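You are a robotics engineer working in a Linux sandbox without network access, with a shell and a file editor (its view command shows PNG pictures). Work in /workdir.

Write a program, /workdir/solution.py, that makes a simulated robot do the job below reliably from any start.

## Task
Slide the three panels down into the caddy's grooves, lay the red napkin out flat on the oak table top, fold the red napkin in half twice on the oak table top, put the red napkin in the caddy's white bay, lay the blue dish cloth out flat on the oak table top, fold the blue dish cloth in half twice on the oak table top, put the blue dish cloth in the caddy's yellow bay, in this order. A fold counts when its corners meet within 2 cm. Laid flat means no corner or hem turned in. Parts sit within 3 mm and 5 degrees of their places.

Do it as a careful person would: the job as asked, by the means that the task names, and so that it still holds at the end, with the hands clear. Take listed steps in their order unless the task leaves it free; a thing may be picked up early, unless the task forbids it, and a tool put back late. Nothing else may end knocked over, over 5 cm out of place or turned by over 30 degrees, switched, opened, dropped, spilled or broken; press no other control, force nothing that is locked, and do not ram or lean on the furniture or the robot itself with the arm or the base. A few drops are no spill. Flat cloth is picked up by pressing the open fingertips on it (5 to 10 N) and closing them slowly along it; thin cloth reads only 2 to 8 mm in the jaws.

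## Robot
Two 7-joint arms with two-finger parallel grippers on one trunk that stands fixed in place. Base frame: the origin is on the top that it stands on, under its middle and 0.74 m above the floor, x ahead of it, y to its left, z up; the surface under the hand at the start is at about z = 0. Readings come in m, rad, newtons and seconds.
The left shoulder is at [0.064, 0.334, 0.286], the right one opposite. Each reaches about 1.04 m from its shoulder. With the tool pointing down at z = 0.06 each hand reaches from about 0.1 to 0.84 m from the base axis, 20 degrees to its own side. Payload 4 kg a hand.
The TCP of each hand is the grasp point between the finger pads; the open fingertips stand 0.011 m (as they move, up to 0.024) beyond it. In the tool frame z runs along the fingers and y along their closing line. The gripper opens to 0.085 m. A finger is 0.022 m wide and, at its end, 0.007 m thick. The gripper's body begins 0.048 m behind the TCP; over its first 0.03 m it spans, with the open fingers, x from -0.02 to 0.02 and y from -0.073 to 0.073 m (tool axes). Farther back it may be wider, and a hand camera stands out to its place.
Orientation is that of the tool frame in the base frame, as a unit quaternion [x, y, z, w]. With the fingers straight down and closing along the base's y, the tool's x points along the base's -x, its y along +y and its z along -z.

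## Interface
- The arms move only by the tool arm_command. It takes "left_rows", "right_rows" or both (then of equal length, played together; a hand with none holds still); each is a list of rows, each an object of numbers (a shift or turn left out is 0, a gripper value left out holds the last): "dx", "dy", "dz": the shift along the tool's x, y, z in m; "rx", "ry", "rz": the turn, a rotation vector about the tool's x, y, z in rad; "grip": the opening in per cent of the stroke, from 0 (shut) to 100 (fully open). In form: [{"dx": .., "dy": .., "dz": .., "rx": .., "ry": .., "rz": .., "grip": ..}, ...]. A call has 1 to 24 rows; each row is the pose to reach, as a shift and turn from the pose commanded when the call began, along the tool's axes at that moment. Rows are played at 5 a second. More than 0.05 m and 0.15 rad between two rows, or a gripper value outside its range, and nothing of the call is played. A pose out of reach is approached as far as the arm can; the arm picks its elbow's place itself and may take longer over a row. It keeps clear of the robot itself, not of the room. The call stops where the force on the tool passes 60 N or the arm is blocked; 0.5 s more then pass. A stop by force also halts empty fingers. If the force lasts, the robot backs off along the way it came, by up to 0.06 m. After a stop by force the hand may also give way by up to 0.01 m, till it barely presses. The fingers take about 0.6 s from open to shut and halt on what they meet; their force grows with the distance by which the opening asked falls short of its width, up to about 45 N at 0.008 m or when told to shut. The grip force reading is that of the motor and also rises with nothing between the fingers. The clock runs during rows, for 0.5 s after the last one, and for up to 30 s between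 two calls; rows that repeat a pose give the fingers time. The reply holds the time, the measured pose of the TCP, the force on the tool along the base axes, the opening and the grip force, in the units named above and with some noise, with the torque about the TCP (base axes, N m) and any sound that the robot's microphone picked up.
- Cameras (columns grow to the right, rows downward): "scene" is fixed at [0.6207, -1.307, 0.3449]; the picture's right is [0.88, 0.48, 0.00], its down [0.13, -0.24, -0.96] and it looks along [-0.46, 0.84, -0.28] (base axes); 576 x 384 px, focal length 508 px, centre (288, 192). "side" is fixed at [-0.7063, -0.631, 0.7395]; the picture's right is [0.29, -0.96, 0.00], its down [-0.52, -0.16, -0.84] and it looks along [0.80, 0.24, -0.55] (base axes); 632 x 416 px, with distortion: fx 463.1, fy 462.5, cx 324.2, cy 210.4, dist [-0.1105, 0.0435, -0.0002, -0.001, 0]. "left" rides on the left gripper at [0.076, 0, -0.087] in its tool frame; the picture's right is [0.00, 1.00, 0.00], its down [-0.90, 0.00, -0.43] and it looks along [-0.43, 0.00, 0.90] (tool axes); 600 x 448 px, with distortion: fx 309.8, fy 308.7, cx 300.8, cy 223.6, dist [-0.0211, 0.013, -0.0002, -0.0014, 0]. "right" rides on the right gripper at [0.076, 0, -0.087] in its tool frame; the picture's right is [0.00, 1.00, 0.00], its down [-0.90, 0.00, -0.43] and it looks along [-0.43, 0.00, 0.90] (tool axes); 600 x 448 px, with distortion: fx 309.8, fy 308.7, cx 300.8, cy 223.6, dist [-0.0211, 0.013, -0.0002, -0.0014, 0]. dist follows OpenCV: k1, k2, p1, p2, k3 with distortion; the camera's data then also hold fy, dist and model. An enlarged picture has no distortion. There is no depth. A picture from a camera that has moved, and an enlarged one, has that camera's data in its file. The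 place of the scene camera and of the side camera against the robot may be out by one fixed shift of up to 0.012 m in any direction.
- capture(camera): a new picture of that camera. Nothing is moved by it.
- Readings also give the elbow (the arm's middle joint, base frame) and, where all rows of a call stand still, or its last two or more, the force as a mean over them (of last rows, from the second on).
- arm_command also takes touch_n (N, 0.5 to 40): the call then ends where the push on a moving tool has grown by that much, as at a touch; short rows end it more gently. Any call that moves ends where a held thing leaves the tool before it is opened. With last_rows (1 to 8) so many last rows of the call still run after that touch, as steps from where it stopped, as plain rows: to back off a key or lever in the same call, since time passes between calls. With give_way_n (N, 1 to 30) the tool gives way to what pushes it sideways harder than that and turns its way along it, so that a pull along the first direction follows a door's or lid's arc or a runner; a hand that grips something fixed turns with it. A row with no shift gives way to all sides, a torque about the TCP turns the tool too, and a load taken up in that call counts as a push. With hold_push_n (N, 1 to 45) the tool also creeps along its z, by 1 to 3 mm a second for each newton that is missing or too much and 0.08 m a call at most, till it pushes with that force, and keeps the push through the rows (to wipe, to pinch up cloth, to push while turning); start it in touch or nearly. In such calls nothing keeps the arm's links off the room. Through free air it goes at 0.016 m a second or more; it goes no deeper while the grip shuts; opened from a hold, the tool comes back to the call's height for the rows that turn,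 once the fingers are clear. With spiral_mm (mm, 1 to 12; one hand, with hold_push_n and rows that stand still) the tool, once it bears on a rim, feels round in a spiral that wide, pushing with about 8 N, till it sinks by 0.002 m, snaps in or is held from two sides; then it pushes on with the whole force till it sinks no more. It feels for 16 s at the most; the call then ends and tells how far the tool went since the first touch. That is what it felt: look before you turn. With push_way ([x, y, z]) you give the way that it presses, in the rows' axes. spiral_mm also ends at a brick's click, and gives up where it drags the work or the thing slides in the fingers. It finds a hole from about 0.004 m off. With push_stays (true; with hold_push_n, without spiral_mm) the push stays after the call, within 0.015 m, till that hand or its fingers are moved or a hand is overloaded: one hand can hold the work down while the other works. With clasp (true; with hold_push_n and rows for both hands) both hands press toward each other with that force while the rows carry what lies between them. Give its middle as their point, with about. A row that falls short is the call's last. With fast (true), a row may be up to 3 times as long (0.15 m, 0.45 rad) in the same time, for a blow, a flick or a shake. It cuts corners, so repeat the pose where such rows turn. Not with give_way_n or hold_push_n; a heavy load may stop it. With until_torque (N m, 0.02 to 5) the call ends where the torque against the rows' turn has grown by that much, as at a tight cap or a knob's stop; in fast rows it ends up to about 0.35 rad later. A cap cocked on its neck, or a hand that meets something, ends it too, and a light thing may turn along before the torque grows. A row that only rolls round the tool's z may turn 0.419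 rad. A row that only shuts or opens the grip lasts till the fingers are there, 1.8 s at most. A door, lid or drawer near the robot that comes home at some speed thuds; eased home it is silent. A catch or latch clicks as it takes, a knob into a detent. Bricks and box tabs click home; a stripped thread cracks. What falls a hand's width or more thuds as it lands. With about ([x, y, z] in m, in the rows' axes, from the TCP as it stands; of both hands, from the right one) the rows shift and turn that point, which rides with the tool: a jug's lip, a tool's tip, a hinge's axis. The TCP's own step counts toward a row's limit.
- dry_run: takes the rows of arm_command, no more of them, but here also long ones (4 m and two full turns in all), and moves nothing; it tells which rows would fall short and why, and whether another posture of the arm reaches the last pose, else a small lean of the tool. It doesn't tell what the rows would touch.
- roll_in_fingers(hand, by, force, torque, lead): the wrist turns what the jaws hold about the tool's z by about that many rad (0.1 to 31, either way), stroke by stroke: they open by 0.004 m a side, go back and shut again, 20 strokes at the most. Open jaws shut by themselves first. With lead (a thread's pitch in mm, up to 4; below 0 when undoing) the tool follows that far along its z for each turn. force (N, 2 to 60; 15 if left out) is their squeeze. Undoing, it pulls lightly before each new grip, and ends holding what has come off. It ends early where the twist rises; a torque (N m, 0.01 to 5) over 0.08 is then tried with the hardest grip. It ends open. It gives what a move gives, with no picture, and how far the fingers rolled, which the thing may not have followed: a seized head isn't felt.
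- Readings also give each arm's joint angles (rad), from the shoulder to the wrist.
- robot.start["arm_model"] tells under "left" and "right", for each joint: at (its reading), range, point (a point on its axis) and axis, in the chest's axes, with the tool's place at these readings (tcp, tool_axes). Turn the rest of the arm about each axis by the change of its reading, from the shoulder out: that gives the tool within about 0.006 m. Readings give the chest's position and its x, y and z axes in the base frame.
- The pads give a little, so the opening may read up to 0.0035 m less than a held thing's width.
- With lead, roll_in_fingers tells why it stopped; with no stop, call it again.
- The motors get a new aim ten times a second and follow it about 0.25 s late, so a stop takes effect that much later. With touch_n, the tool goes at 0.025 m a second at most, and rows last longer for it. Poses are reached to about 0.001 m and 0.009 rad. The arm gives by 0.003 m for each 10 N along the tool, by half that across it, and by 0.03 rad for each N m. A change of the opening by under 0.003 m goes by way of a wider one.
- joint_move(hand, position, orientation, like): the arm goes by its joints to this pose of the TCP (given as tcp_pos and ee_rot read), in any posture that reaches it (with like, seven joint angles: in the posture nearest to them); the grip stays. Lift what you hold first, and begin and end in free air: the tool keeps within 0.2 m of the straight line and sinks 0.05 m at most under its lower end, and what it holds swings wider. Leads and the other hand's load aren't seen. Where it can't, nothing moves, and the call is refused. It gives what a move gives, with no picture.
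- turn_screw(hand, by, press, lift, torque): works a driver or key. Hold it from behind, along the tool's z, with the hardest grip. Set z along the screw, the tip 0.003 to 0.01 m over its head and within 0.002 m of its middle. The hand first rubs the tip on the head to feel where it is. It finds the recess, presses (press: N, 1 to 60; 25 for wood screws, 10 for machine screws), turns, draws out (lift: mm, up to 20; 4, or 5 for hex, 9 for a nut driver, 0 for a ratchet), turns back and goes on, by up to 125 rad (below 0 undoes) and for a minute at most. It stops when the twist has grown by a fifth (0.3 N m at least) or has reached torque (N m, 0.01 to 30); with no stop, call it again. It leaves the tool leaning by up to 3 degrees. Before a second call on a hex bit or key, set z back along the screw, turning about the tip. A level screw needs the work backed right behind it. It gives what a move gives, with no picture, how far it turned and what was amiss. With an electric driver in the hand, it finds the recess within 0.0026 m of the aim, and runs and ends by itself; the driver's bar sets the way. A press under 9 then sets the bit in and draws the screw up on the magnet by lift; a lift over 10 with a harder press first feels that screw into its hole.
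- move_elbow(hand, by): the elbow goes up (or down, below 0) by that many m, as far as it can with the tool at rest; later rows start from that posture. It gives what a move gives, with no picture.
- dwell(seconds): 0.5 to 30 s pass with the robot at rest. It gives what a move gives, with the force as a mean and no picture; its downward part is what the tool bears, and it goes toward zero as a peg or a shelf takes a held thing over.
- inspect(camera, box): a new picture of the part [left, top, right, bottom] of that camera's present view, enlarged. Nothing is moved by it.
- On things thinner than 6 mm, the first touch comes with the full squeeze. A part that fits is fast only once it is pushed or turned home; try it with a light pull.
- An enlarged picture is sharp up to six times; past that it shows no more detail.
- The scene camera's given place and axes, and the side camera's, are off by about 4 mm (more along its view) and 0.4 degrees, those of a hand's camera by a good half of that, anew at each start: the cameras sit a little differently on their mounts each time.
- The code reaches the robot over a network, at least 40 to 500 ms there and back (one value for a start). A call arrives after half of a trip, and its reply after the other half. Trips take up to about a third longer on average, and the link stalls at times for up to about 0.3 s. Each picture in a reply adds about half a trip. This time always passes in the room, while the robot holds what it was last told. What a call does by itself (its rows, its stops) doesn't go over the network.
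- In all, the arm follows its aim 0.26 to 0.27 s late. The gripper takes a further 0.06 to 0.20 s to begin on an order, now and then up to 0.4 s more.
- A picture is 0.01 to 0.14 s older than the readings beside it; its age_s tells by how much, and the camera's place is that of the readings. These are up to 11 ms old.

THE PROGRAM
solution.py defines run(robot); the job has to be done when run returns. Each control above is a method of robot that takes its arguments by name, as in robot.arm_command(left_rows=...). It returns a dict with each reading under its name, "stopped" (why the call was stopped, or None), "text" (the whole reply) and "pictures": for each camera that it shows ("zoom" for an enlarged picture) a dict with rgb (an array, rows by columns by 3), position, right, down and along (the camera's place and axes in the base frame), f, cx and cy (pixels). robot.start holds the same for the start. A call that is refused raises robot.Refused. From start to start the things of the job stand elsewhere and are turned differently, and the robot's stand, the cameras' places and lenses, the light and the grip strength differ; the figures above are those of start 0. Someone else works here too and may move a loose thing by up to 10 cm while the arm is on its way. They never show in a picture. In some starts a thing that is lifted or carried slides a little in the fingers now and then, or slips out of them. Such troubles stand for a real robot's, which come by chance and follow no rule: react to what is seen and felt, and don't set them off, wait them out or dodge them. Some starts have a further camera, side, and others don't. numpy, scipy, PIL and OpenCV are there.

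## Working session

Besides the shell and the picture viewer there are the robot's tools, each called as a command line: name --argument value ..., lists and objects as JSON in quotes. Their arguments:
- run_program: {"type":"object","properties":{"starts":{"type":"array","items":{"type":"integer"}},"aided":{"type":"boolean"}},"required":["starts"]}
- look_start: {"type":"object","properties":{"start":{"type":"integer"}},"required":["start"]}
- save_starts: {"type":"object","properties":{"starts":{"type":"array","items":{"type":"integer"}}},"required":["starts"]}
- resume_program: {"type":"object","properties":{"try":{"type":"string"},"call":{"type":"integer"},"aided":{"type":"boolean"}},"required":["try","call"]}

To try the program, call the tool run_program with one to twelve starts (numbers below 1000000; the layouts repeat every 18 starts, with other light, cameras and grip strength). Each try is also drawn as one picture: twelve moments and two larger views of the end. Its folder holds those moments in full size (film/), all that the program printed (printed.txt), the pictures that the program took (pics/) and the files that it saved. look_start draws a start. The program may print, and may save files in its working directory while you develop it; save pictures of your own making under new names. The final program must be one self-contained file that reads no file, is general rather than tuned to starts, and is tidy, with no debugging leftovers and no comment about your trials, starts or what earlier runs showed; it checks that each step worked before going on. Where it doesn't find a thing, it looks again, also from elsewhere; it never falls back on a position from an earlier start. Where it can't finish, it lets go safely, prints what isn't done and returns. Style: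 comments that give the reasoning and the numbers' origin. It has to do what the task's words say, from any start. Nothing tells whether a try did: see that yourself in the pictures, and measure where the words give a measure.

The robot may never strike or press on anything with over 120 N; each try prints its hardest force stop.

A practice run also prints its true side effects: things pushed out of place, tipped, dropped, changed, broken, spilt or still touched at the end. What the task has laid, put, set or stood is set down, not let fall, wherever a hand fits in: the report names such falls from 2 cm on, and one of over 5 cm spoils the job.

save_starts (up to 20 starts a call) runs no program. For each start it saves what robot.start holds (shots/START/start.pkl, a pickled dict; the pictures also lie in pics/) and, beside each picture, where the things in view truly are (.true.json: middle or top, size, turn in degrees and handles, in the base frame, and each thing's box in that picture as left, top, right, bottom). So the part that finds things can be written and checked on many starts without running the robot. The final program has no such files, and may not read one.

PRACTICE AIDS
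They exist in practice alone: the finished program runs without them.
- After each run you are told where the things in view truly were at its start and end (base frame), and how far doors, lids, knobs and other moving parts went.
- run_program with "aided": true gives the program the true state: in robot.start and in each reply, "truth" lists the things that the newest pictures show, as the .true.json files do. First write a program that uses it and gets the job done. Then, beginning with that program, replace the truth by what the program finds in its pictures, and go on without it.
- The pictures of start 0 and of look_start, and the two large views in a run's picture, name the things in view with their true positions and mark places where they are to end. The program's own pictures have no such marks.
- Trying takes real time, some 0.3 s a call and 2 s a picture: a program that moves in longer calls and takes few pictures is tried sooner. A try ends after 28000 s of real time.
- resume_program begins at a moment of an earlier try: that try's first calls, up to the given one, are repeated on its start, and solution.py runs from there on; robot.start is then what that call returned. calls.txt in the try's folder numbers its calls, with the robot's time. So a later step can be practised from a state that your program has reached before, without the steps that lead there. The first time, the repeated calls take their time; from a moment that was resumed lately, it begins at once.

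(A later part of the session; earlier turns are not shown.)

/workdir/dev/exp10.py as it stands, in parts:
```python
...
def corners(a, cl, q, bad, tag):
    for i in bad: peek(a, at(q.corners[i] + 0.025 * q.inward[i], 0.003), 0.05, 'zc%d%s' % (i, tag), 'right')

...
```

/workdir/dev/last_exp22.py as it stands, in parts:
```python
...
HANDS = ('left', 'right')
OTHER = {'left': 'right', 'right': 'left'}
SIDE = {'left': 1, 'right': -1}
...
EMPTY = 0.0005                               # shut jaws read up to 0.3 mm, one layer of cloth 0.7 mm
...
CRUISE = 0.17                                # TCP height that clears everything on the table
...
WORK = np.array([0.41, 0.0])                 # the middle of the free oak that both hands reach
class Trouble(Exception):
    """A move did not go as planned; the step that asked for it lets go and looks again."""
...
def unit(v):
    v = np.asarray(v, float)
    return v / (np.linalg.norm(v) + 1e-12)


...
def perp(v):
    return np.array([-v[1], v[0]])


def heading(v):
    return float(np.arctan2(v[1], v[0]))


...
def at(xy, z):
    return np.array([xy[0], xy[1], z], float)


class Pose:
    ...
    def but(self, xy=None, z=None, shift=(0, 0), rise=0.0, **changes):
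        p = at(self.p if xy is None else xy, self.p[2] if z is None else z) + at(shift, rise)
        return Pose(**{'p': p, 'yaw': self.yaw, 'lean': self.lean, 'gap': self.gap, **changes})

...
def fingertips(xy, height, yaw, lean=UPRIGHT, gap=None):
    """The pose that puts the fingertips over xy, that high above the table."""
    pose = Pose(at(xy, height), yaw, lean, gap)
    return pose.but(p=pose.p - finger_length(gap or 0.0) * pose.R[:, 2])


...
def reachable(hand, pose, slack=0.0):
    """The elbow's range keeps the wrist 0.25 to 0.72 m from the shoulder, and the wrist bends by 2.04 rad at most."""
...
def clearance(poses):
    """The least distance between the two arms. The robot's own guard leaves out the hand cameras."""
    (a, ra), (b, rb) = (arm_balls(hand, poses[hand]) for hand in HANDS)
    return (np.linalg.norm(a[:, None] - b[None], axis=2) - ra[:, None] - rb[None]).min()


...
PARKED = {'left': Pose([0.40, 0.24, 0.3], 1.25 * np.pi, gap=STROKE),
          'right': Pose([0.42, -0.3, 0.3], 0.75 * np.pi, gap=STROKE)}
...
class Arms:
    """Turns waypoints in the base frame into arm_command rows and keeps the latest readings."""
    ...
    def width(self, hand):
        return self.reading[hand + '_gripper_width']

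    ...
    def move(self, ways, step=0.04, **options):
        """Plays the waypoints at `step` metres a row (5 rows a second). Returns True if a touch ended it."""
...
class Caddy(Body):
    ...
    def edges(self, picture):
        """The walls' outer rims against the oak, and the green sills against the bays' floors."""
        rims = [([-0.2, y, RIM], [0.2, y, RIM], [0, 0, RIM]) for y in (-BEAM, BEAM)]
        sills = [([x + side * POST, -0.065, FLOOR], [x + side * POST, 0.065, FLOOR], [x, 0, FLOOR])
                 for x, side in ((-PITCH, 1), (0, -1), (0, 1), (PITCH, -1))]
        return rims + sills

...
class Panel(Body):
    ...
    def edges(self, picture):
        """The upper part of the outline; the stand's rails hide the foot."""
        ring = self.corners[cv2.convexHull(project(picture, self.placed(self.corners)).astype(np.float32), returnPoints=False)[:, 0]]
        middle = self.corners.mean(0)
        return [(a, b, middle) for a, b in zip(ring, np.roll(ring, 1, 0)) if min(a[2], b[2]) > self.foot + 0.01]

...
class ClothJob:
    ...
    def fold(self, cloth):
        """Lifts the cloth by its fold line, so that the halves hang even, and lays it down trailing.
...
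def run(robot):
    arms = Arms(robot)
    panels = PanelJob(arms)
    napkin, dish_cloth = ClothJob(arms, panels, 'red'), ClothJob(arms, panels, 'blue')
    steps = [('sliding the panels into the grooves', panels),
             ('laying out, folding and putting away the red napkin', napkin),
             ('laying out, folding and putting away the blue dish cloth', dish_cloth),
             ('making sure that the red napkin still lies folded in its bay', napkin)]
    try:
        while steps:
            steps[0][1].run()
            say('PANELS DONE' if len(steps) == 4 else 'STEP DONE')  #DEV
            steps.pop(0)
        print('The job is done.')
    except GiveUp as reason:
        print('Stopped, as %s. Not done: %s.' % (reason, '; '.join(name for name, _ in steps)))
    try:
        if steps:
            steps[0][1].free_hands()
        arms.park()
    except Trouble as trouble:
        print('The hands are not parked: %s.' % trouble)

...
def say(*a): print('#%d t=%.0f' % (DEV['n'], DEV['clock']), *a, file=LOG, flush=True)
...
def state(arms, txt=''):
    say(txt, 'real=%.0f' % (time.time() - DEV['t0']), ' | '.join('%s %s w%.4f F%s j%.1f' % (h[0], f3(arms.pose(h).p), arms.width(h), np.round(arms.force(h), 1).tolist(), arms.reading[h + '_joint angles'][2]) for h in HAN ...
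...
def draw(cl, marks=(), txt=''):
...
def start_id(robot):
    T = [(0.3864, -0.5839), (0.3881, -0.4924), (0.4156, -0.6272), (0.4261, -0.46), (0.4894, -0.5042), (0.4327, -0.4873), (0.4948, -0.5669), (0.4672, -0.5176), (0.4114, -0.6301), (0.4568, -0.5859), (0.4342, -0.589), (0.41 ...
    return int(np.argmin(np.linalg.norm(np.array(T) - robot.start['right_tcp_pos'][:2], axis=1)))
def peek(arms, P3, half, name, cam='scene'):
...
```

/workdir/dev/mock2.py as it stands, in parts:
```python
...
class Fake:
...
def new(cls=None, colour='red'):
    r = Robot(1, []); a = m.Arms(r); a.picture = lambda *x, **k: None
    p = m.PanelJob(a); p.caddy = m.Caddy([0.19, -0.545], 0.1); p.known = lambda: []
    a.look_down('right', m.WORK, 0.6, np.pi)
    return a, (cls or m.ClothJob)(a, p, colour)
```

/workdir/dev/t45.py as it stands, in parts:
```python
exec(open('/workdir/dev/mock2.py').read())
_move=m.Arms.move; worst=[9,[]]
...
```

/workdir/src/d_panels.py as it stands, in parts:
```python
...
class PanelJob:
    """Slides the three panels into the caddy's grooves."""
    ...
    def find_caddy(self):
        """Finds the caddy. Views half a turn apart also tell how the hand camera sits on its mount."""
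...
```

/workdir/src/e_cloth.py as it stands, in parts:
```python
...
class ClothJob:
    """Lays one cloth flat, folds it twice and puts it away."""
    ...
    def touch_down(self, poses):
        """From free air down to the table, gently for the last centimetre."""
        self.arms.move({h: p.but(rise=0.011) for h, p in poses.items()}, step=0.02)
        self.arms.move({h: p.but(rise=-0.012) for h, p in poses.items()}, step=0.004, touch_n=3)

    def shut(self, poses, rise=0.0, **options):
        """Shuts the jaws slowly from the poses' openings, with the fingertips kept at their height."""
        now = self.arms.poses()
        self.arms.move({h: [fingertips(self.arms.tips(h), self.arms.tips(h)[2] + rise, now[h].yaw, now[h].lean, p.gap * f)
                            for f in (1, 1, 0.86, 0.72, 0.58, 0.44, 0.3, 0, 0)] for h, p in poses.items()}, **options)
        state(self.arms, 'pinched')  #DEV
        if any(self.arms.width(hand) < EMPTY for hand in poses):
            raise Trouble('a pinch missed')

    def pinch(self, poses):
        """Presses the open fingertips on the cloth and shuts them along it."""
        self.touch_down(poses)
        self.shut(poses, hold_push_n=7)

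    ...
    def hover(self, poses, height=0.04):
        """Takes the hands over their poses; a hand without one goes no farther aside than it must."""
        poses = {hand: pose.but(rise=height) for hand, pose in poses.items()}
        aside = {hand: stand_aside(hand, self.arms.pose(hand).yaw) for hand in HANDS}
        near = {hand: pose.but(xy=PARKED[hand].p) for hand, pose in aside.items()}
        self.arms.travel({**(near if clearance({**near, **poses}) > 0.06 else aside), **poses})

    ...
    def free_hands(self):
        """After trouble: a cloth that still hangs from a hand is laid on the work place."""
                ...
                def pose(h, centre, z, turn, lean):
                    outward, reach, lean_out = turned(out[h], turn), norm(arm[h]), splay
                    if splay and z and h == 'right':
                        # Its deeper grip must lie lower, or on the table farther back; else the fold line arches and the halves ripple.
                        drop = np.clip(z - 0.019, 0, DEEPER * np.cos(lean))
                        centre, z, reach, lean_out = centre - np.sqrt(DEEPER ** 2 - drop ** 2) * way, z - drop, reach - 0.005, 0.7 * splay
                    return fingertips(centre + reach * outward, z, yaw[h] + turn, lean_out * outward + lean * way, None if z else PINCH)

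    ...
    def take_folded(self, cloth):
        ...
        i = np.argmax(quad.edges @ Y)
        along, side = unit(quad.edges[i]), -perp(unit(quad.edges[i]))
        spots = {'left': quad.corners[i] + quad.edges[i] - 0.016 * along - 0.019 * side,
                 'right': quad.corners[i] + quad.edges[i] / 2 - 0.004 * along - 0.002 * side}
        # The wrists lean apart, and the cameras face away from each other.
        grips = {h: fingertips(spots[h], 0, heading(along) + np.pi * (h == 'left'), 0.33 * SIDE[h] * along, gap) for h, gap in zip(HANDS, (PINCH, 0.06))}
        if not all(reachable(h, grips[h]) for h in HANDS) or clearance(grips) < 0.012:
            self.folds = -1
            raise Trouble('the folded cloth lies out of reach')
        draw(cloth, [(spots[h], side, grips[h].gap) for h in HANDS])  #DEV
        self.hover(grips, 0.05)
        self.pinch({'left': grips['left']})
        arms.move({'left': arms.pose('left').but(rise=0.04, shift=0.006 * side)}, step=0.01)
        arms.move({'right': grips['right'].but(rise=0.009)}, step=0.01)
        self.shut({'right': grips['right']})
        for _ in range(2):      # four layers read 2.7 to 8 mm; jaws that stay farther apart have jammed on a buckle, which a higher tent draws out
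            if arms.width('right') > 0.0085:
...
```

View /workdir/dev/v/a.jpg

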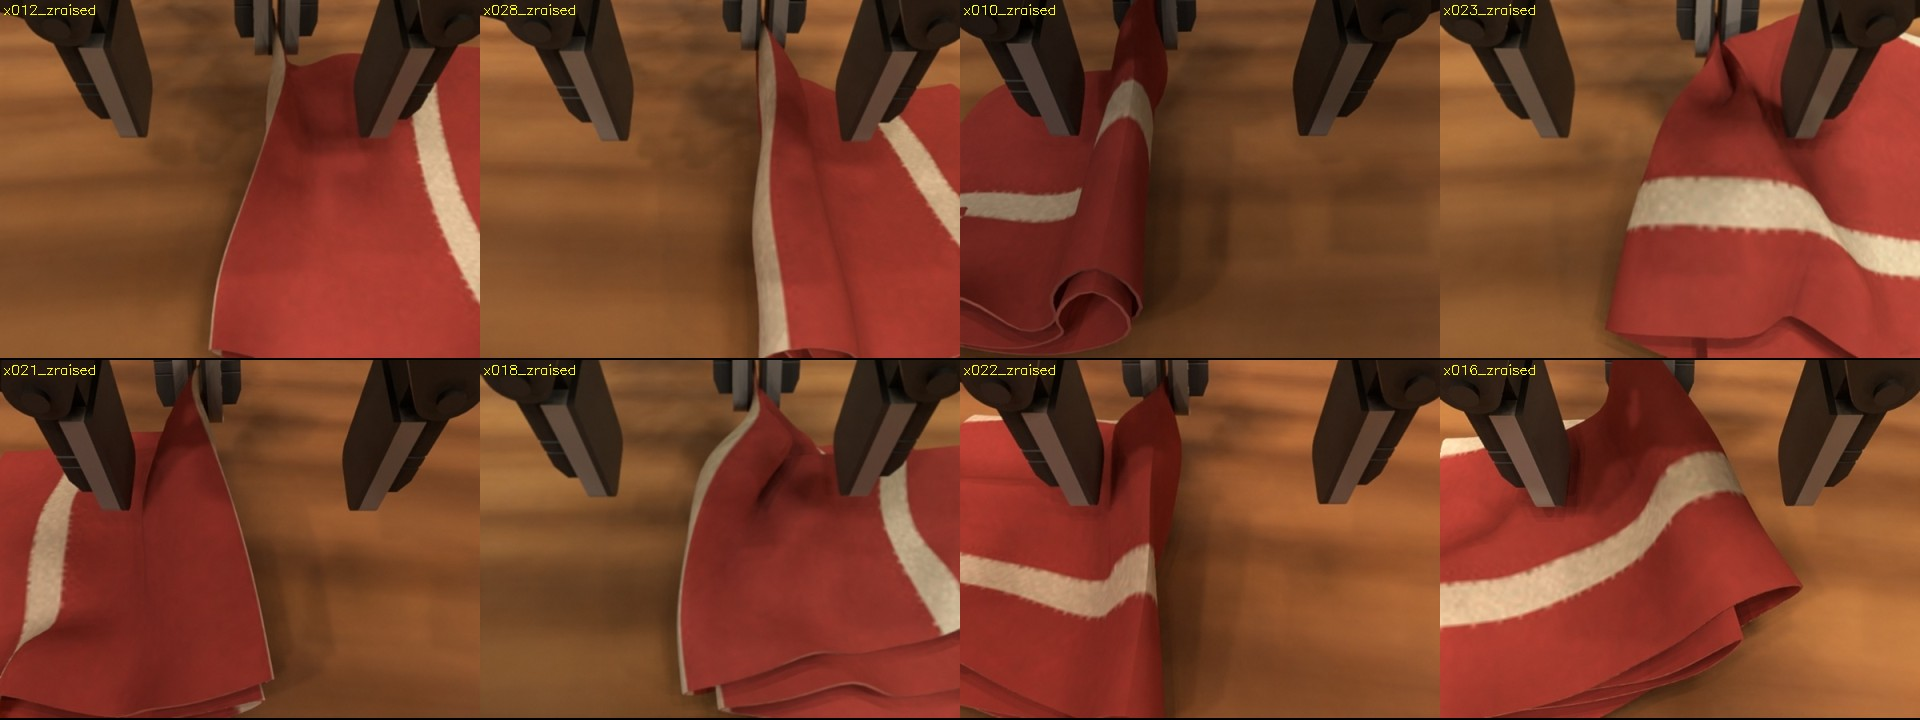

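```bash
cd /workdir; cp src/e_cloth.py dev/e_cloth_027.py; cat dev/mk.sh; cat dev/build.py; cat > dev/exp23.py <<'E'
VAR = dict(V0=dict(aL=0, gap=0.05, h=0.04, dL=-0.006, sR=0.002, zR=0.009, aR=0, tilt=0),
           V1=dict(aL=0, gap=0.05, h=0.05, dL=0.02, sR=0.026, zR=0.010, aR=0, tilt=0.2),
           V2=dict(aL=1, gap=0.042, h=0.045, dL=0.0, sR=0.026, zR=0.010, aR=0, tilt=0),
           V3=dict(aL=0, gap=0.05, h=0.04, dL=-0.006, sR=0.002, zR=0.009, aR=0.8, tilt=0),
           V4=dict(aL=0.5, gap=0.04, h=0.065, dL=0.022, sR=0.033, zR=0.018, aR=0, tilt=0.2))
_neat = neat_folds
def neat_folds(cloth):
    q = cloth.quad()
    if q is None: return None
    if 0.016 < cloth.area < 0.0235 and q.sides.max() < 0.165 and q.sides.min() > 0.115: return 2
    if cloth.area > 0.071 and q.missing.max() < 0.027 and q.sides.min() > 0.262 and q.bulge < 0.008: return 0
    if 0.034 < cloth.area < 0.043 and q.sides.max() > 0.26 and np.sort(q.sides)[1] < 0.155: return 1
_plan_fold = ClothJob.plan_fold
class Job(ClothJob):
    def plan_fold(self, quad, line, insets, splay, way):
        return _plan_fold(quad, line, (0.023, 0.042) if splay else insets, splay, way)
    def slide_shut(self, hand, pose, shift, others=None, **options):
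        now, tips, fs = self.arms.pose(hand), self.arms.tips(hand), (1, 1, 0.86, 0.72, 0.58, 0.44, 0.3, 0.15, 0, 0)
        ways = {hand: [fingertips(tips[:2] + (1 - f) * shift, tips[2], now.yaw, now.lean, pose.gap * f) for f in fs]}
        if others is not None: ways[OTHER[hand]] = [self.arms.pose(OTHER[hand]).but(shift=(1 - f) * others) for f in fs]
        self.arms.move(ways, **options); state(self.arms, 'pinched')
        if self.arms.width(hand) < EMPTY: raise Trouble('a pinch missed')
    def put_away(self, cloth):
        arms, quad = self.arms, cloth.quad()
        name = list(VAR)[self.k % 5]; v = VAR[name]; self.k += 1; DEV['tag'] = 'moved' + name; say('VARIANT', name)
        i = np.argmax(quad.edges @ Y)
        along, side = unit(quad.edges[i]), -perp(unit(quad.edges[i]))
        spots = {'left': quad.corners[i] + quad.edges[i] - 0.016 * along - (v['gap'] / 2 - 0.006) * side,
                 'right': quad.corners[i] + quad.edges[i] / 2 - 0.004 * along - v['sR'] * side}
        grips = {h: fingertips(spots[h], 0, heading(along) + np.pi * (h == 'left'), 0.33 * SIDE[h] * along, gap) for h, gap in zip(HANDS, (v['gap'], 0.06))}
        if not all(reachable(h, grips[h]) for h in HANDS) or clearance(grips) < 0.012:
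            self.folds = -1
            raise Trouble('the folded cloth lies out of reach')
        draw(cloth, [(spots[h], side, grips[h].gap) for h in HANDS], name)
        self.hover({**grips, 'right': grips['right'].but(rise=0.015)}, 0.05)
        if v['aL']:
            self.touch_down({'left': grips['left']}); self.slide_shut('left', grips['left'], -v['aL'] * v['gap'] / 2 * side, hold_push_n=7)
        else: self.pinch({'left': grips['left']})
        t, now = arms.tips('left'), arms.pose('left')
        arms.move({'left': fingertips(t[:2] - v['dL'] * side, t[2] + v['h'], now.yaw, now.lean - v['tilt'] * side)}, step=0.01)
        arms.move({'right': grips['right'].but(rise=v['zR'])}, step=0.01)
        peek(arms, at(spots['right'], 0.025), 0.08, 'zraised' + name, 'right')
        if v['aR']: self.slide_shut('right', grips['right'], -v['aR'] * 0.03 * side, -0.022 * side)
        else: self.shut({'right': grips['right']})
        arms.move({'right': arms.pose('right').but(rise=0.025)}, step=0.01)
        left = arms.pose('left')
        arms.move({'left': [left.but(gap=0.015), left.but(gap=0.025), left.but(shift=0.05 * along, rise=0.03), left.but(shift=0.16 * along, z=CRUISE)]}, step=0.02)
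        arms.move({'right': arms.pose('right').but(z=0.22, lean=-0.15 * along)}, step=0.025)
        state(arms, 'taken')
        def bay_pose(x, z): return fingertips(WORK + x * X - 0.015 * Y, z, np.pi / 2, 0.42 * X - 0.15 * Y)
        arms.move({'right': [bay_pose(-0.08, 0.2)] * 4, 'left': PARKED['left'].but(yaw=left.yaw)}, step=0.03)
        peek(arms, arms.tips('right') - [0, 0, 0.04], 0.1, 'zown' + name, 'right')
        path = ((-0.08, 0.14), (-0.07, 0.118), (0.026, 0.025), (0.04, 0.014))
        arms.move({'right': [bay_pose(x, z) for x, z in path]}, step=0.015)
        arms.move({'right': [bay_pose(*path[-1]).but(gap=gap) for gap in (0.015, 0.028, 0.028)] + [bay_pose(0.06, z) for z in (0.04, 0.15)]}, step=0.02)
def run(robot):
    DEV['limit'] = 1900
    arms = Arms(robot); panels = PanelJob(arms)
    if DEV.get('mock'): panels.run()
    else: panels.find_caddy()
    panels.look_at_caddy = lambda: None
    panels.known = lambda: []
    say('PANELS DONE')
    try:
        job = Job(arms, panels, 'red'); job.k = start_id(robot); job.run()
    except GiveUp as e: say('GIVEUP', e)
    job.free_hands()
E
grep -n 'def \|stand' src/d_panels.py | head -60; cat dev/mock2.py | head -120
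```

```text
#!/bin/bash
# mk.sh : kinematic mock of solution.py
cd /workdir
P=$(ls runs/021_start60/p0*.pkl | grep -v 'look\|zhover')
W=${W:-0.003} PRE="$(cat dev/pre.txt)
Caddy.edge_points = lambda *a: (0,0,0,1)
$EXTRA" timeout 550 python3 dev/mock.py 6 $P | tail -${N:-5}
echo troubles: $(grep -c TROUBLE /tmp/mock/log.txt)
"""build.py [exp.py | final | dev] : writes solution.py"""
import sys, glob, re
mode = sys.argv[1] if len(sys.argv) > 1 else 'dev'
src = '\n\n'.join(open(f).read().rstrip('\n') + '\n' for f in sorted(glob.glob('/workdir/src/*.py')))
if mode == 'final':
    src = ''.join(l for l in src.splitlines(True) if '#DEV' not in l)
else:
    src += open('/workdir/dev/hooks.py').read()
    if mode != 'dev': src += open(mode).read()
    src += '''
_run = run
def run(robot):
    try: _run(robot)
    except Exception: say(traceback.format_exc()); print('EXC', traceback.format_exc().splitlines()[-1])
    say('END real=%.0f' % (time.time() - DEV['t0']))
'''
out = sys.argv[2] if len(sys.argv) > 2 else '/workdir/solution.py'
open(out, 'w').write(src); compile(src, 'solution', 'exec')
print(len(src.splitlines()), 'lines')
5:GRIP_HEIGHT = TALL - 0.02        # TCP above a held panel's foot: the fingertips stay 6 mm above the stand's rails
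11:def gripper_points(gap):
24:    def __init__(self, arms):
25:        self.arms, self.caddy, self.stand = arms, None, None
26:        self.filled, self.standing = set(), []
30:    def look(self, xy, height=0.5, yaw=np.pi / 2):
35:    def find_caddy(self):
49:    def look_at_caddy(self, along=0.0):
57:    def in_groove(self, index):
60:    def is_seated(self, index):
61:        """Seen at a slant, a panel's top stands out against oak or floor; 3 mm too high, it misses by a pixel or two."""
67:    def known(self):
68:        return [self.in_groove(index) for index in self.filled] + self.standing
70:    def known_green(self):
73:    def standing_at(self, picture, xy, yaw):
74:        """The panel that stands near xy, in the stand or on the table, or None."""
75:        in_stand = self.stand is None or norm(xy - CLEAR_SPOT) > 0.2
76:        panel = Panel(xy, yaw, STAND if in_stand else 0.0)
80:    def survey(self, places):
81:        """Looks at these places in turn till a panel is found. Returns a standing one, or the patch of a fallen one."""
84:            shown = [panel for panel in self.standing if norm(panel.xy - xy) < 0.15]
85:            self.standing = [panel for panel in self.standing if panel not in shown]
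86:            self.standing += filter(None, (self.standing_at(picture, panel.xy, panel.yaw) for panel in shown))
89:                    self.standing += filter(None, [self.standing_at(picture, middle, heading(length))])
90:            if self.stand is None and len(self.standing) == 3:
91:                self.stand = Stand(np.mean([panel.xy for panel in self.standing], 0), self.standing[0].yaw)
93:            say('survey', f3(xy), len(self.standing), [round(p[3] * 1e4, 1) for p in patches])  #DEV
96:            if self.standing and (len(self.standing) + len(self.filled) >= 3 or xy is places[-1]):
100:    def holds(self, hand, width):
103:    def holds_something(self, hand):
106:    def take(self, panel, lean):
107:        """Grips a standing panel at the middle of its top and draws it up."""
110:        def grip(rise, gap=None):
125:        self.standing.remove(panel)
128:    def slide_in(self, index, lean):
138:        def pose(z, aside=0.0, swing=0.0, tilt=tilt):
144:        def height():
147:        def lower(z):
150:        def twist():
188:    def release(self, hand, gap):
193:    def lift(self, hand):
202:    def set_down(self, hand, pose, gap):
208:    def grips_on_fallen(self, middle, axes):
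213:        around = [self.caddy] + self.known() + [self.stand] * (self.stand is not None)
236:    def drag_free(self, middle, axes):
242:        else:       # out of the lane between caddy and stand, then away from the caddy
250:    def rescue(self, patch):
251:        """Gets a panel that has fallen or jammed a step nearer to standing on clear oak. Returns where to look next."""
285:        else:                    # held upright it just stands; held upside down it is tipped over
290:    def level_lean(normal):
294:    def hand_over(self, middle):
295:        """The right hand turns a panel that it holds by its edges upright; the left takes it and stands it up."""
312:    def free_hands(self):
324:    def fill_next(self):
325:        """Takes the standing panel nearest to hand to the free groove nearest to the robot. Returns where to look next."""
333:        self.take(min(self.standing, key=lambda panel: (panel.foot, norm(panel.xy - self.caddy.xy))), lean)
340:    def run(self):
352:                patch = self.survey(places + [np.array(xy) for xy in OVERVIEWS]) if places or not self.standing else None
"""exec this: gives m (solution module), new() -> (arms, job), Fake(angle, a, b, centre)"""
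import sys, os, pickle, numpy as np, cv2, importlib.util, time
src = open('/workdir/dev/mock.py').read().split("os.makedirs('/tmp/mock'")[0]; exec(src)
os.makedirs('/tmp/mock', exist_ok=True); os.chdir('/tmp/mock')
spec = importlib.util.spec_from_file_location('sol', '/workdir/solution.py'); m = importlib.util.module_from_spec(spec); spec.loader.exec_module(m)
for name in ('peek', 'draw', 'show'): setattr(m, name, lambda *a, **k: None)
class Fake:
    def __init__(s, ang, a, b, c=None):
        c = m.WORK if c is None else np.array(c); u = m.direction(ang); v = m.perp(u); s.centre = c; s.area = a * b
        s.corners = np.array([c - u * a / 2 - v * b / 2, c + u * a / 2 - v * b / 2, c + u * a / 2 + v * b / 2, c - u * a / 2 + v * b / 2])
        s.edges = np.roll(s.corners, -1, 0) - s.corners; s.sides = np.linalg.norm(s.edges, axis=1); s.u = u
    axis = m.Quad.axis
    def quad(s): return s
    def stripes(s): return s.u
def new(cls=None, colour='red'):
    r = Robot(1, []); a = m.Arms(r); a.picture = lambda *x, **k: None
    p = m.PanelJob(a); p.caddy = m.Caddy([0.19, -0.545], 0.1); p.known = lambda: []
    a.look_down('right', m.WORK, 0.6, np.pi)
    return a, (cls or m.ClothJob)(a, p, colour)
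```

```bash
cd /workdir; python3 dev/build.py dev/exp23.py; cat > dev/t47.py <<'E'
exec(open('/workdir/dev/mock2.py').read())
for ang in (-0.2,0,0.2):
  for k in range(5):
    a,j=new(m.Job); j.k=k
    try:
        j.put_away(Fake(ang,0.138,0.138)); print(ang,k,'ok',round(a.reading['clock']))
    except m.Trouble as t: print(ang,k,t)
a,j=new(m.Job); j.folds=1; j.fold(Fake(0.0,0.276,0.138)); print('fold ok')
E
python3 dev/t47.py; sed -n 30,56p src/d_panels.py; EXTRA="" bash dev/mk.sh; tail -5 /tmp/mock/log.txt
```

```text
1922 lines
-0.2 0 ok 43
-0.2 1 ok 43
-0.2 2 ok 43
-0.2 3 ok 43
-0.2 4 ok 43
0 0 ok 42
0 1 ok 43
0 2 ok 43
0 3 ok 43
0 4 ok 43
0.2 0 ok 42
0.2 1 ok 42
0.2 2 ok 42
0.2 3 ok 42
0.2 4 ok 43
fold ok
    def look(self, xy, height=0.5, yaw=np.pi / 2):
        picture = self.arms.look_down('right', xy, height, yaw if xy[1] < -0.3 else np.pi)
        show(picture, 'look', True)  #DEV
        return picture

    def find_caddy(self):
        """Finds the caddy. Views half a turn apart also tell how the hand camera sits on its mount."""
        for xy in OVERVIEWS:
            pictures = [self.look(xy, 0.6)]
            caddy = Caddy.find(pictures[0], xy)
            if caddy is not None:
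                pictures += [self.look(caddy.xy, 0.5, 1.45 * np.pi), self.look(caddy.xy - 0.04 * Y)]
                error = caddy.fit(pictures, calibrate=True)
                if caddy.match > 0.5:
                    self.caddy = caddy
                    self.arms.camera_error['right'] = self.arms.camera_error.get('right', 0) + error
                    return
        raise GiveUp('the caddy is not to be seen')

    def look_at_caddy(self, along=0.0):
        picture, self.nudged = self.look(self.caddy.groove(along) - 0.04 * Y), False
        self.caddy.fit([picture])
        if self.caddy.match < 0.5:
            self.find_caddy()
            picture = self.look(self.caddy.groove(along) - 0.04 * Y)
        return picture

    raise GiveUp('the caddy is not to be seen')
sol.GiveUp: the caddy is not to be seen

#22 t=36 END real=1

troubles: 0
  File "/workdir/solution.py", line 855, in find_caddy
    raise GiveUp('the caddy is not to be seen')
sol.GiveUp: the caddy is not to be seen

#22 t=36 END real=1
```

```bash
cd /workdir; EXTRA="DEV['mock']=1" bash dev/mk.sh; grep -c VARIANT /tmp/mock/log.txt; tail -5 /tmp/mock/log.txt | cut -c1-200
```

```text
#152 t=358 hook share left 0.0
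#154 t=362 hook share right 0.0
#180 t=404 GIVEUP it is not to be seen
#181 t=409 END real=6

troubles: 0
1
#143 t=339 taken real=5 l [0.385, 0.209, 0.17] w0.0250 F[0.4, 0.9, -0.4] j-0.1 | r [0.456, -0.01, 0.22] w0.0030 F[0.6, -0.1, 0.5] j0.6
#152 t=358 hook share left 0.0
#154 t=362 hook share right 0.0
#180 t=404 GIVEUP it is not to be seen
#181 t=409 END real=6
```

run_program --starts '[120,121,122,123,124,125,126,127,128,129,130,131]'

```text
start 120: the program ran to its end; ended at 528 s after 178 calls; force stops 0; side effects: none; picture: runs/028_start120/film.png
truly, at the start (base frame, m): linen caddy middle [0.197, -0.573, 0.02], turned -85.0 degrees; caddy panel middle [0.065, -0.765, 0.043], turned -4.0 degrees; caddy panel middle [0.062, -0.811, 0.043], turned -4.0 degrees; caddy panel middle [0.059, -0.856, 0.043], turned -4.0 degrees; red napkin middle [0.396, 0.182, 0.012]; oak table top top [0.33, -0.28, 0.0], turned 90.0 degrees; caddy's white bay top [0.1, -0.581, 0.008], turned -85.0 degrees; blue dish cloth middle [0.322, -0.874, 0.015]; caddy's yellow bay top [0.294, -0.565, 0.008], turned -85.0 degrees
truly, at the end (base frame, m): linen caddy middle [0.197, -0.573, 0.02], turned -85.0 degrees; caddy panel middle [0.065, -0.765, 0.043], turned -4.0 degrees; caddy panel middle [0.062, -0.811, 0.043], turned -4.0 degrees; caddy panel middle [0.059, -0.856, 0.043], turned -4.0 degrees; red napkin middle [0.409, 0.093, 0.009]; oak table top top [0.33, -0.28, 0.0], turned 90.0 degrees; caddy's white bay top [0.1, -0.581, 0.008], turned -85.0 degrees; blue dish cloth middle [0.322, -0.874, 0.015]; caddy's yellow bay top [0.294, -0.565, 0.008], turned -85.0 degrees
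truly, parts that move: door lever turns from 0 (shut) to 40 (open) degrees: -0 at the start, -0 to -0 on the way, -0 at the end

start 121: the program ran to its end; ended at 463 s after 189 calls; force stops 0; side effects: none; picture: runs/028_start121/film.png
truly, at the start (base frame, m): linen caddy middle [0.209, -0.55, 0.02], turned -83.0 degrees; caddy panel middle [0.077, -0.779, 0.043], turned 4.0 degrees; caddy panel middle [0.081, -0.825, 0.043], turned 4.0 degrees; caddy panel middle [0.084, -0.871, 0.043], turned 4.0 degrees; red napkin middle [0.396, 0.241, 0.015]; oak table top top [0.33, -0.28, 0.0], turned 90.0 degrees; caddy's white bay top [0.112, -0.562, 0.008], turned -83.0 degrees; blue dish cloth middle [0.331, -0.828, 0.02]; caddy's yellow bay top [0.306, -0.538, 0.008], turned -83.0 degrees
truly, at the end (base frame, m): linen caddy middle [0.209, -0.55, 0.02], turned -83.0 degrees; caddy panel middle [0.077, -0.779, 0.043], turned 4.0 degrees; caddy panel middle [0.081, -0.825, 0.043], turned 4.0 degrees; caddy panel middle [0.084, -0.871, 0.043], turned 4.0 degrees; red napkin middle [0.427, -0.018, 0.005]; oak table top top [0.33, -0.28, 0.0], turned 90.0 degrees; caddy's white bay top [0.112, -0.562, 0.008], turned -83.0 degrees; blue dish cloth middle [0.331, -0.828, 0.02]; caddy's yellow bay top [0.306, -0.538, 0.008], turned -83.0 degrees
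truly, parts that move: door lever turns from 0 (shut) to 40 (open) degrees: -0 at the start, -0 to -0 on the way, -0 at the end

start 122: the program ran to its end; ended at 613 s after 214 calls; force stops 0; side effects: none; picture: runs/028_start122/film.png
truly, at the start (base frame, m): linen caddy middle [0.19, -0.55, 0.02], turned -92.0 degrees; caddy panel middle [0.103, -0.726, 0.043], turned -12.0 degrees; caddy panel middle [0.093, -0.771, 0.043], turned -12.0 degrees; caddy panel middle [0.084, -0.816, 0.043], turned -12.0 degrees; red napkin middle [0.402, 0.253, 0.015]; oak table top top [0.33, -0.28, 0.0], turned 90.0 degrees; caddy's white bay top [0.092, -0.547, 0.008], turned -92.0 degrees; blue dish cloth middle [0.316, -0.839, 0.019]; caddy's yellow bay top [0.287, -0.553, 0.008], turned -92.0 degrees
truly, at the end (base frame, m): linen caddy middle [0.19, -0.55, 0.02], turned -92.0 degrees; caddy panel middle [0.103, -0.726, 0.043], turned -12.0 degrees; caddy panel middle [0.093, -0.771, 0.043], turned -12.0 degrees; caddy panel middle [0.084, -0.816, 0.043], turned -12.0 degrees; red napkin middle [0.336, 0.021, 0.004]; oak table top top [0.33, -0.28, 0.0], turned 90.0 degrees; caddy's white bay top [0.092, -0.547, 0.008], turned -92.0 degrees; blue dish cloth middle [0.316, -0.839, 0.019]; caddy's yellow bay top [0.287, -0.553, 0.008], turned -92.0 degrees
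truly, parts that move: white praline box left side turns from 90 (shut) to 0 (open) degrees: 0 at the start, 0 to 0 on the way, 0 at the end; white praline box left front ear turns from 90 (shut) to 0 (open) degrees: -0 at the start, -0 to -0 on the way, -0 at the end; white praline box inner wall turns from 90 (shut) to 0 (open) degrees: 0 at the start, 0 to 0 on the way, 0 at the end; white praline box wall top turns from 90 (shut) to 0 (open) degrees: -0 at the start, -0 to -0 on the way, -0 at the end; door lever turns from 0 (shut) to 40 (open) degrees: -0 at the start, -0 to -0 on the way, -0 at the end; white praline box front wall turns from 90 (shut) to 0 (open) degrees: -0 at the start, -0 to -0 on the way, -0 at the end; white praline box right front ear turns from 90 (shut) to 0 (open) degrees: -0 at the start, -0 to -0 on the way, -0 at the end; white praline box left back ear turns from 90 (shut) to 0 (open) degrees: 0 at the start, 0 to 0 on the way, 0 at the end

start 123: the program ran to its end; ended at 539 s after 204 calls; force stops 0; side effects: none; picture: runs/028_start123/film.png
truly, at the start (base frame, m): linen caddy middle [0.165, -0.578, 0.02], turned -84.0 degrees; caddy panel middle [0.089, -0.768, 0.043], turned -14.0 degrees; caddy panel middle [0.078, -0.813, 0.043], turned -14.0 degrees; caddy panel middle [0.067, -0.858, 0.043], turned -14.0 degrees; red napkin middle [0.377, 0.233, 0.015]; oak table top top [0.33, -0.28, 0.0], turned 90.0 degrees; caddy's white bay top [0.068, -0.587, 0.008], turned -84.0 degrees; blue dish cloth middle [0.369, -0.843, 0.024]; caddy's yellow bay top [0.262, -0.568, 0.008], turned -84.0 degrees
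truly, at the end (base frame, m): linen caddy middle [0.165, -0.578, 0.02], turned -84.0 degrees; caddy panel middle [0.089, -0.768, 0.043], turned -14.0 degrees; caddy panel middle [0.078, -0.813, 0.043], turned -14.0 degrees; caddy panel middle [0.067, -0.858, 0.043], turned -14.0 degrees; red napkin middle [0.414, 0.009, 0.004]; oak table top top [0.33, -0.28, 0.0], turned 90.0 degrees; caddy's white bay top [0.068, -0.587, 0.008], turned -84.0 degrees; blue dish cloth middle [0.369, -0.843, 0.024]; caddy's yellow bay top [0.262, -0.568, 0.008], turned -84.0 degrees
truly, parts that move: white praline box inner wall turns from 90 (shut) to 0 (open) degrees: 0 at the start, 0 to 0 on the way, 0 at the end; white praline box right front ear turns from 90 (shut) to 0 (open) degrees: -0 at the start, -0 to -0 on the way, -0 at the end; white praline box front wall turns from 90 (shut) to 0 (open) degrees: -0 at the start, -0 to -0 on the way, -0 at the end; door lever turns from 0 (shut) to 40 (open) degrees: -0 at the start, -0 to -0 on the way, -0 at the end; white praline box right side turns from 90 (shut) to 0 (open) degrees: 0 at the start, 0 to 0 on the way, 0 at the end

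start 124: the program ran to its end; ended at 574 s after 197 calls; force stops 0; side effects: none; picture: runs/028_start124/film.png
truly, at the start (base frame, m): linen caddy middle [0.244, -0.529, 0.02], turned 94.0 degrees; caddy panel middle [0.063, -0.76, 0.043], turned -5.0 degrees; caddy panel middle [0.059, -0.806, 0.043], turned -5.0 degrees; caddy panel middle [0.054, -0.851, 0.043], turned -5.0 degrees; red napkin middle [0.365, 0.313, 0.015]; oak table top top [0.33, -0.28, 0.0], turned 90.0 degrees; caddy's white bay top [0.341, -0.522, 0.008], turned 94.0 degrees; blue dish cloth middle [0.331, -0.828, 0.02]; caddy's yellow bay top [0.146, -0.535, 0.008], turned 94.0 degrees
truly, at the end (base frame, m): linen caddy middle [0.244, -0.529, 0.02], turned 94.0 degrees; caddy panel middle [0.063, -0.76, 0.043], turned -5.0 degrees; caddy panel middle [0.059, -0.806, 0.043], turned -5.0 degrees; caddy panel middle [0.054, -0.851, 0.043], turned -5.0 degrees; red napkin middle [0.428, 0.001, 0.008]; oak table top top [0.33, -0.28, 0.0], turned 90.0 degrees; caddy's white bay top [0.341, -0.522, 0.008], turned 94.0 degrees; blue dish cloth middle [0.331, -0.828, 0.02]; caddy's yellow bay top [0.146, -0.535, 0.008], turned 94.0 degrees
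truly, parts that move: white praline box front wall turns from 90 (shut) to 0 (open) degrees: -0 at the start, -0 to -0 on the way, -0 at the end; white praline box inner wall turns from 90 (shut) to 0 (open) degrees: 0 at the start, 0 to 0 on the way, 0 at the end; white praline box wall top turns from 90 (shut) to 0 (open) degrees: -0 at the start, -0 to -0 on the way, -0 at the end; white praline box right front ear turns from 90 (shut) to 0 (open) degrees: -0 at the start, -0 to -0 on the way, -0 at the end; white praline box back wall turns from 90 (shut) to 0 (open) degrees: -0 at the start, -0 to -0 on the way, -0 at the end; white praline box right side turns from 90 (shut) to 0 (open) degrees: 0 at the start, 0 to 0 on the way, 0 at the end; door lever turns from 0 (shut) to 40 (open) degrees: -0 at the start, -0 to -0 on the way, -0 at the end

start 125: the program ran to its end; ended at 487 s after 200 calls; force stops 0; side effects: none; picture: runs/028_start125/film.png
truly, at the start (base frame, m): linen caddy middle [0.203, -0.545, 0.02], turned 104.0 degrees; caddy panel middle [0.079, -0.748, 0.043], turned 7.0 degrees; caddy panel middle [0.085, -0.793, 0.043], turned 7.0 degrees; caddy panel middle [0.09, -0.839, 0.043], turned 7.0 degrees; red napkin middle [0.287, 0.281, 0.014]; oak table top top [0.33, -0.28, 0.0], turned 90.0 degrees; caddy's white bay top [0.298, -0.521, 0.008], turned 104.0 degrees; blue dish cloth middle [0.331, -0.828, 0.02]; caddy's yellow bay top [0.109, -0.569, 0.008], turned 104.0 degrees
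truly, at the end (base frame, m): linen caddy middle [0.203, -0.545, 0.02], turned 104.0 degrees; caddy panel middle [0.079, -0.748, 0.043], turned 7.0 degrees; caddy panel middle [0.085, -0.793, 0.043], turned 7.0 degrees; caddy panel middle [0.09, -0.839, 0.043], turned 7.0 degrees; red napkin middle [0.403, 0.106, 0.017]; oak table top top [0.33, -0.28, 0.0], turned 90.0 degrees; caddy's white bay top [0.298, -0.521, 0.008], turned 104.0 degrees; blue dish cloth middle [0.331, -0.828, 0.02]; caddy's yellow bay top [0.109, -0.569, 0.008], turned 104.0 degrees
truly, parts that move: white praline box inner wall turns from 90 (shut) to 0 (open) degrees: 0 at the start, 0 to 0 on the way, 0 at the end; white praline box wall top turns from 90 (shut) to 0 (open) degrees: -0 at the start, -0 to -0 on the way, -0 at the end; white praline box front wall turns from 90 (shut) to 0 (open) degrees: -0 at the start, -0 to -0 on the way, -0 at the end; white praline box right front ear turns from 90 (shut) to 0 (open) degrees: -0 at the start, -0 to -0 on the way, -0 at the end; door lever turns from 0 (shut) to 40 (open) degrees: -0 at the start, -0 to -0 on the way, -0 at the end

start 126: the program ran to its end; ended at 456 s after 177 calls; force stops 0; side effects: none; picture: runs/028_start126/film.png
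truly, at the start (base frame, m): linen caddy middle [0.188, -0.547, 0.02], turned -83.0 degrees; caddy panel middle [0.091, -0.759, 0.043], turned -19.0 degrees; caddy panel middle [0.076, -0.802, 0.043], turned -19.0 degrees; caddy panel middle [0.061, -0.846, 0.043], turned -19.0 degrees; red napkin middle [0.369, 0.272, 0.014]; oak table top top [0.33, -0.28, 0.0], turned 90.0 degrees; caddy's white bay top [0.091, -0.56, 0.008], turned -83.0 degrees; blue dish cloth middle [0.403, -0.829, 0.019]; caddy's yellow bay top [0.285, -0.535, 0.008], turned -83.0 degrees
truly, at the end (base frame, m): linen caddy middle [0.188, -0.547, 0.02], turned -83.0 degrees; caddy panel middle [0.091, -0.759, 0.043], turned -19.0 degrees; caddy panel middle [0.076, -0.802, 0.043], turned -19.0 degrees; caddy panel middle [0.061, -0.846, 0.043], turned -19.0 degrees; red napkin middle [0.415, -0.012, 0.01]; oak table top top [0.33, -0.28, 0.0], turned 90.0 degrees; caddy's white bay top [0.091, -0.56, 0.008], turned -83.0 degrees; blue dish cloth middle [0.403, -0.829, 0.019]; caddy's yellow bay top [0.285, -0.535, 0.008], turned -83.0 degrees
truly, parts that move: white praline box right front ear turns from 90 (shut) to 0 (open) degrees: -0 at the start, -0 to -0 on the way, -0 at the end; white praline box right side turns from 90 (shut) to 0 (open) degrees: 0 at the start, 0 to 0 on the way, 0 at the end; door lever turns from 0 (shut) to 40 (open) degrees: -0 at the start, -0 to -0 on the way, -0 at the end

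start 127: the program ran to its end; ended at 529 s after 195 calls; force stops 0; side effects: none; picture: runs/028_start127/film.png
truly, at the start (base frame, m): linen caddy middle [0.19, -0.547, 0.02], turned -84.0 degrees; caddy panel middle [0.091, -0.776, 0.043], turned 9.0 degrees; caddy panel middle [0.099, -0.821, 0.043], turned 9.0 degrees; caddy panel middle [0.106, -0.867, 0.043], turned 9.0 degrees; red napkin middle [0.362, 0.302, 0.015]; oak table top top [0.33, -0.28, 0.0], turned 90.0 degrees; caddy's white bay top [0.093, -0.557, 0.008], turned -84.0 degrees; blue dish cloth middle [0.375, -0.843, 0.019]; caddy's yellow bay top [0.287, -0.537, 0.008], turned -84.0 degrees
truly, at the end (base frame, m): linen caddy middle [0.19, -0.547, 0.02], turned -84.0 degrees; caddy panel middle [0.091, -0.776, 0.043], turned 9.0 degrees; caddy panel middle [0.099, -0.821, 0.043], turned 9.0 degrees; caddy panel middle [0.106, -0.867, 0.043], turned 9.0 degrees; red napkin middle [0.337, -0.008, 0.004]; oak table top top [0.33, -0.28, 0.0], turned 90.0 degrees; caddy's white bay top [0.093, -0.557, 0.008], turned -84.0 degrees; blue dish cloth middle [0.375, -0.843, 0.019]; caddy's yellow bay top [0.287, -0.537, 0.008], turned -84.0 degrees
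truly, parts that move: door lever turns from 0 (shut) to 40 (open) degrees: -0 at the start, -0 to -0 on the way, -0 at the end

start 128: the program ran to its end; ended at 535 s after 196 calls; force stops 0; side effects: none; picture: runs/028_start128/film.png
truly, at the start (base frame, m): linen caddy middle [0.202, -0.557, 0.02], turned -81.0 degrees; caddy panel middle [0.105, -0.768, 0.043], turned -2.0 degrees; caddy panel middle [0.103, -0.814, 0.043], turned -2.0 degrees; caddy panel middle [0.102, -0.86, 0.043], turned -2.0 degrees; red napkin middle [0.389, 0.311, 0.014]; oak table top top [0.33, -0.28, 0.0], turned 90.0 degrees; caddy's white bay top [0.106, -0.572, 0.008], turned -81.0 degrees; blue dish cloth middle [0.336, -0.821, 0.017]; caddy's yellow bay top [0.299, -0.543, 0.008], turned -81.0 degrees
truly, at the end (base frame, m): linen caddy middle [0.202, -0.557, 0.02], turned -81.0 degrees; caddy panel middle [0.105, -0.768, 0.043], turned -2.0 degrees; caddy panel middle [0.103, -0.814, 0.043], turned -2.0 degrees; caddy panel middle [0.102, -0.86, 0.043], turned -2.0 degrees; red napkin middle [0.438, -0.004, 0.006]; oak table top top [0.33, -0.28, 0.0], turned 90.0 degrees; caddy's white bay top [0.106, -0.572, 0.008], turned -81.0 degrees; blue dish cloth middle [0.336, -0.821, 0.017]; caddy's yellow bay top [0.299, -0.543, 0.008], turned -81.0 degrees
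truly, parts that move: door lever turns from 0 (shut) to 40 (open) degrees: -0 at the start, -0 to -0 on the way, -0 at the end

start 129: the program ran to its end; ended at 500 s after 174 calls; force stops 0; side effects: none; picture: runs/028_start129/film.png
truly, at the start (base frame, m): linen caddy middle [0.165, -0.546, 0.02], turned -90.0 degrees; caddy panel middle [0.07, -0.73, 0.043], turned 18.0 degrees; caddy panel middle [0.085, -0.774, 0.043], turned 18.0 degrees; caddy panel middle [0.099, -0.818, 0.043], turned 18.0 degrees; red napkin middle [0.329, 0.259, 0.014]; oak table top top [0.33, -0.23, 0.0], turned 90.0 degrees; caddy's white bay top [0.068, -0.547, 0.008], turned -90.0 degrees; blue dish cloth middle [0.364, -0.823, 0.017]; caddy's yellow bay top [0.263, -0.546, 0.008], turned -90.0 degrees
truly, at the end (base frame, m): linen caddy middle [0.165, -0.546, 0.02], turned -90.0 degrees; caddy panel middle [0.07, -0.73, 0.043], turned 18.0 degrees; caddy panel middle [0.085, -0.774, 0.043], turned 18.0 degrees; caddy panel middle [0.099, -0.818, 0.043], turned 18.0 degrees; red napkin middle [0.434, -0.011, 0.004]; oak table top top [0.33, -0.23, 0.0], turned 90.0 degrees; caddy's white bay top [0.068, -0.547, 0.008], turned -90.0 degrees; blue dish cloth middle [0.364, -0.823, 0.017]; caddy's yellow bay top [0.263, -0.546, 0.008], turned -90.0 degrees
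truly, parts that move: door lever turns from 0 (shut) to 40 (open) degrees: -0 at the start, -0 to -0 on the way, -0 at the end

start 130: the program ran to its end; ended at 590 s after 245 calls; force stops 0; side effects: none; picture: runs/028_start130/film.png
truly, at the start (base frame, m): linen caddy middle [0.175, -0.535, 0.02], turned -83.0 degrees; caddy panel middle [0.088, -0.745, 0.043], turned -21.0 degrees; caddy panel middle [0.071, -0.788, 0.043], turned -21.0 degrees; caddy panel middle [0.055, -0.831, 0.043], turned -21.0 degrees; red napkin middle [0.37, 0.283, 0.018]; oak table top top [0.33, -0.28, 0.0], turned 90.0 degrees; caddy's white bay top [0.079, -0.548, 0.008], turned -83.0 degrees; blue dish cloth middle [0.343, -0.813, 0.019]; caddy's yellow bay top [0.272, -0.523, 0.008], turned -83.0 degrees
truly, at the end (base frame, m): linen caddy middle [0.175, -0.535, 0.02], turned -83.0 degrees; caddy panel middle [0.088, -0.745, 0.043], turned -21.0 degrees; caddy panel middle [0.071, -0.788, 0.043], turned -21.0 degrees; caddy panel middle [0.055, -0.831, 0.043], turned -21.0 degrees; red napkin middle [0.357, 0.02, 0.005]; oak table top top [0.33, -0.28, 0.0], turned 90.0 degrees; caddy's white bay top [0.079, -0.548, 0.008], turned -83.0 degrees; blue dish cloth middle [0.343, -0.813, 0.019]; caddy's yellow bay top [0.272, -0.523, 0.008], turned -83.0 degrees
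truly, parts that move: white praline box front wall turns from 90 (shut) to 0 (open) degrees: -0 at the start, -0 to -0 on the way, -0 at the end; white praline box inner wall turns from 90 (shut) to 0 (open) degrees: 0 at the start, 0 to 0 on the way, 0 at the end; white praline box wall top turns from 90 (shut) to 0 (open) degrees: -0 at the start, -0 to -0 on the way, -0 at the end; white praline box right front ear turns from 90 (shut) to 0 (open) degrees: -0 at the start, -0 to -0 on the way, -0 at the end; door lever turns from 0 (shut) to 40 (open) degrees: -0 at the start, -0 to -0 on the way, -0 at the end; white praline box right side turns from 90 (shut) to 0 (open) degrees: 0 at the start, 0 to 0 on the way, 0 at the end; white praline box back wall turns from 90 (shut) to 0 (open) degrees: -0 at the start, -0 to -0 on the way, -0 at the end; white praline box right back ear turns from 90 (shut) to 0 (open) degrees: 0 at the start, 0 to 0 on the way, 0 at the end

start 131: the program ran to its end; ended at 663 s after 239 calls; force stops 0; side effects: none; picture: runs/028_start131/film.png
truly, at the start (base frame, m): linen caddy middle [0.187, -0.562, 0.02], turned -96.0 degrees; caddy panel middle [0.079, -0.748, 0.043], turned 7.0 degrees; caddy panel middle [0.084, -0.794, 0.043], turned 7.0 degrees; caddy panel middle [0.089, -0.84, 0.043], turned 7.0 degrees; red napkin middle [0.417, 0.29, 0.013]; oak table top top [0.33, -0.28, 0.0], turned 90.0 degrees; caddy's white bay top [0.09, -0.551, 0.008], turned -96.0 degrees; blue dish cloth middle [0.31, -0.805, 0.022]; caddy's yellow bay top [0.284, -0.573, 0.008], turned -96.0 degrees
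truly, at the end (base frame, m): linen caddy middle [0.187, -0.562, 0.02], turned -96.0 degrees; caddy panel middle [0.079, -0.748, 0.043], turned 7.0 degrees; caddy panel middle [0.084, -0.794, 0.043], turned 7.0 degrees; caddy panel middle [0.089, -0.84, 0.043], turned 7.0 degrees; red napkin middle [0.431, -0.017, 0.008]; oak table top top [0.33, -0.28, 0.0], turned 90.0 degrees; caddy's white bay top [0.09, -0.551, 0.008], turned -96.0 degrees; blue dish cloth middle [0.31, -0.805, 0.022]; caddy's yellow bay top [0.284, -0.573, 0.008], turned -96.0 degrees
```

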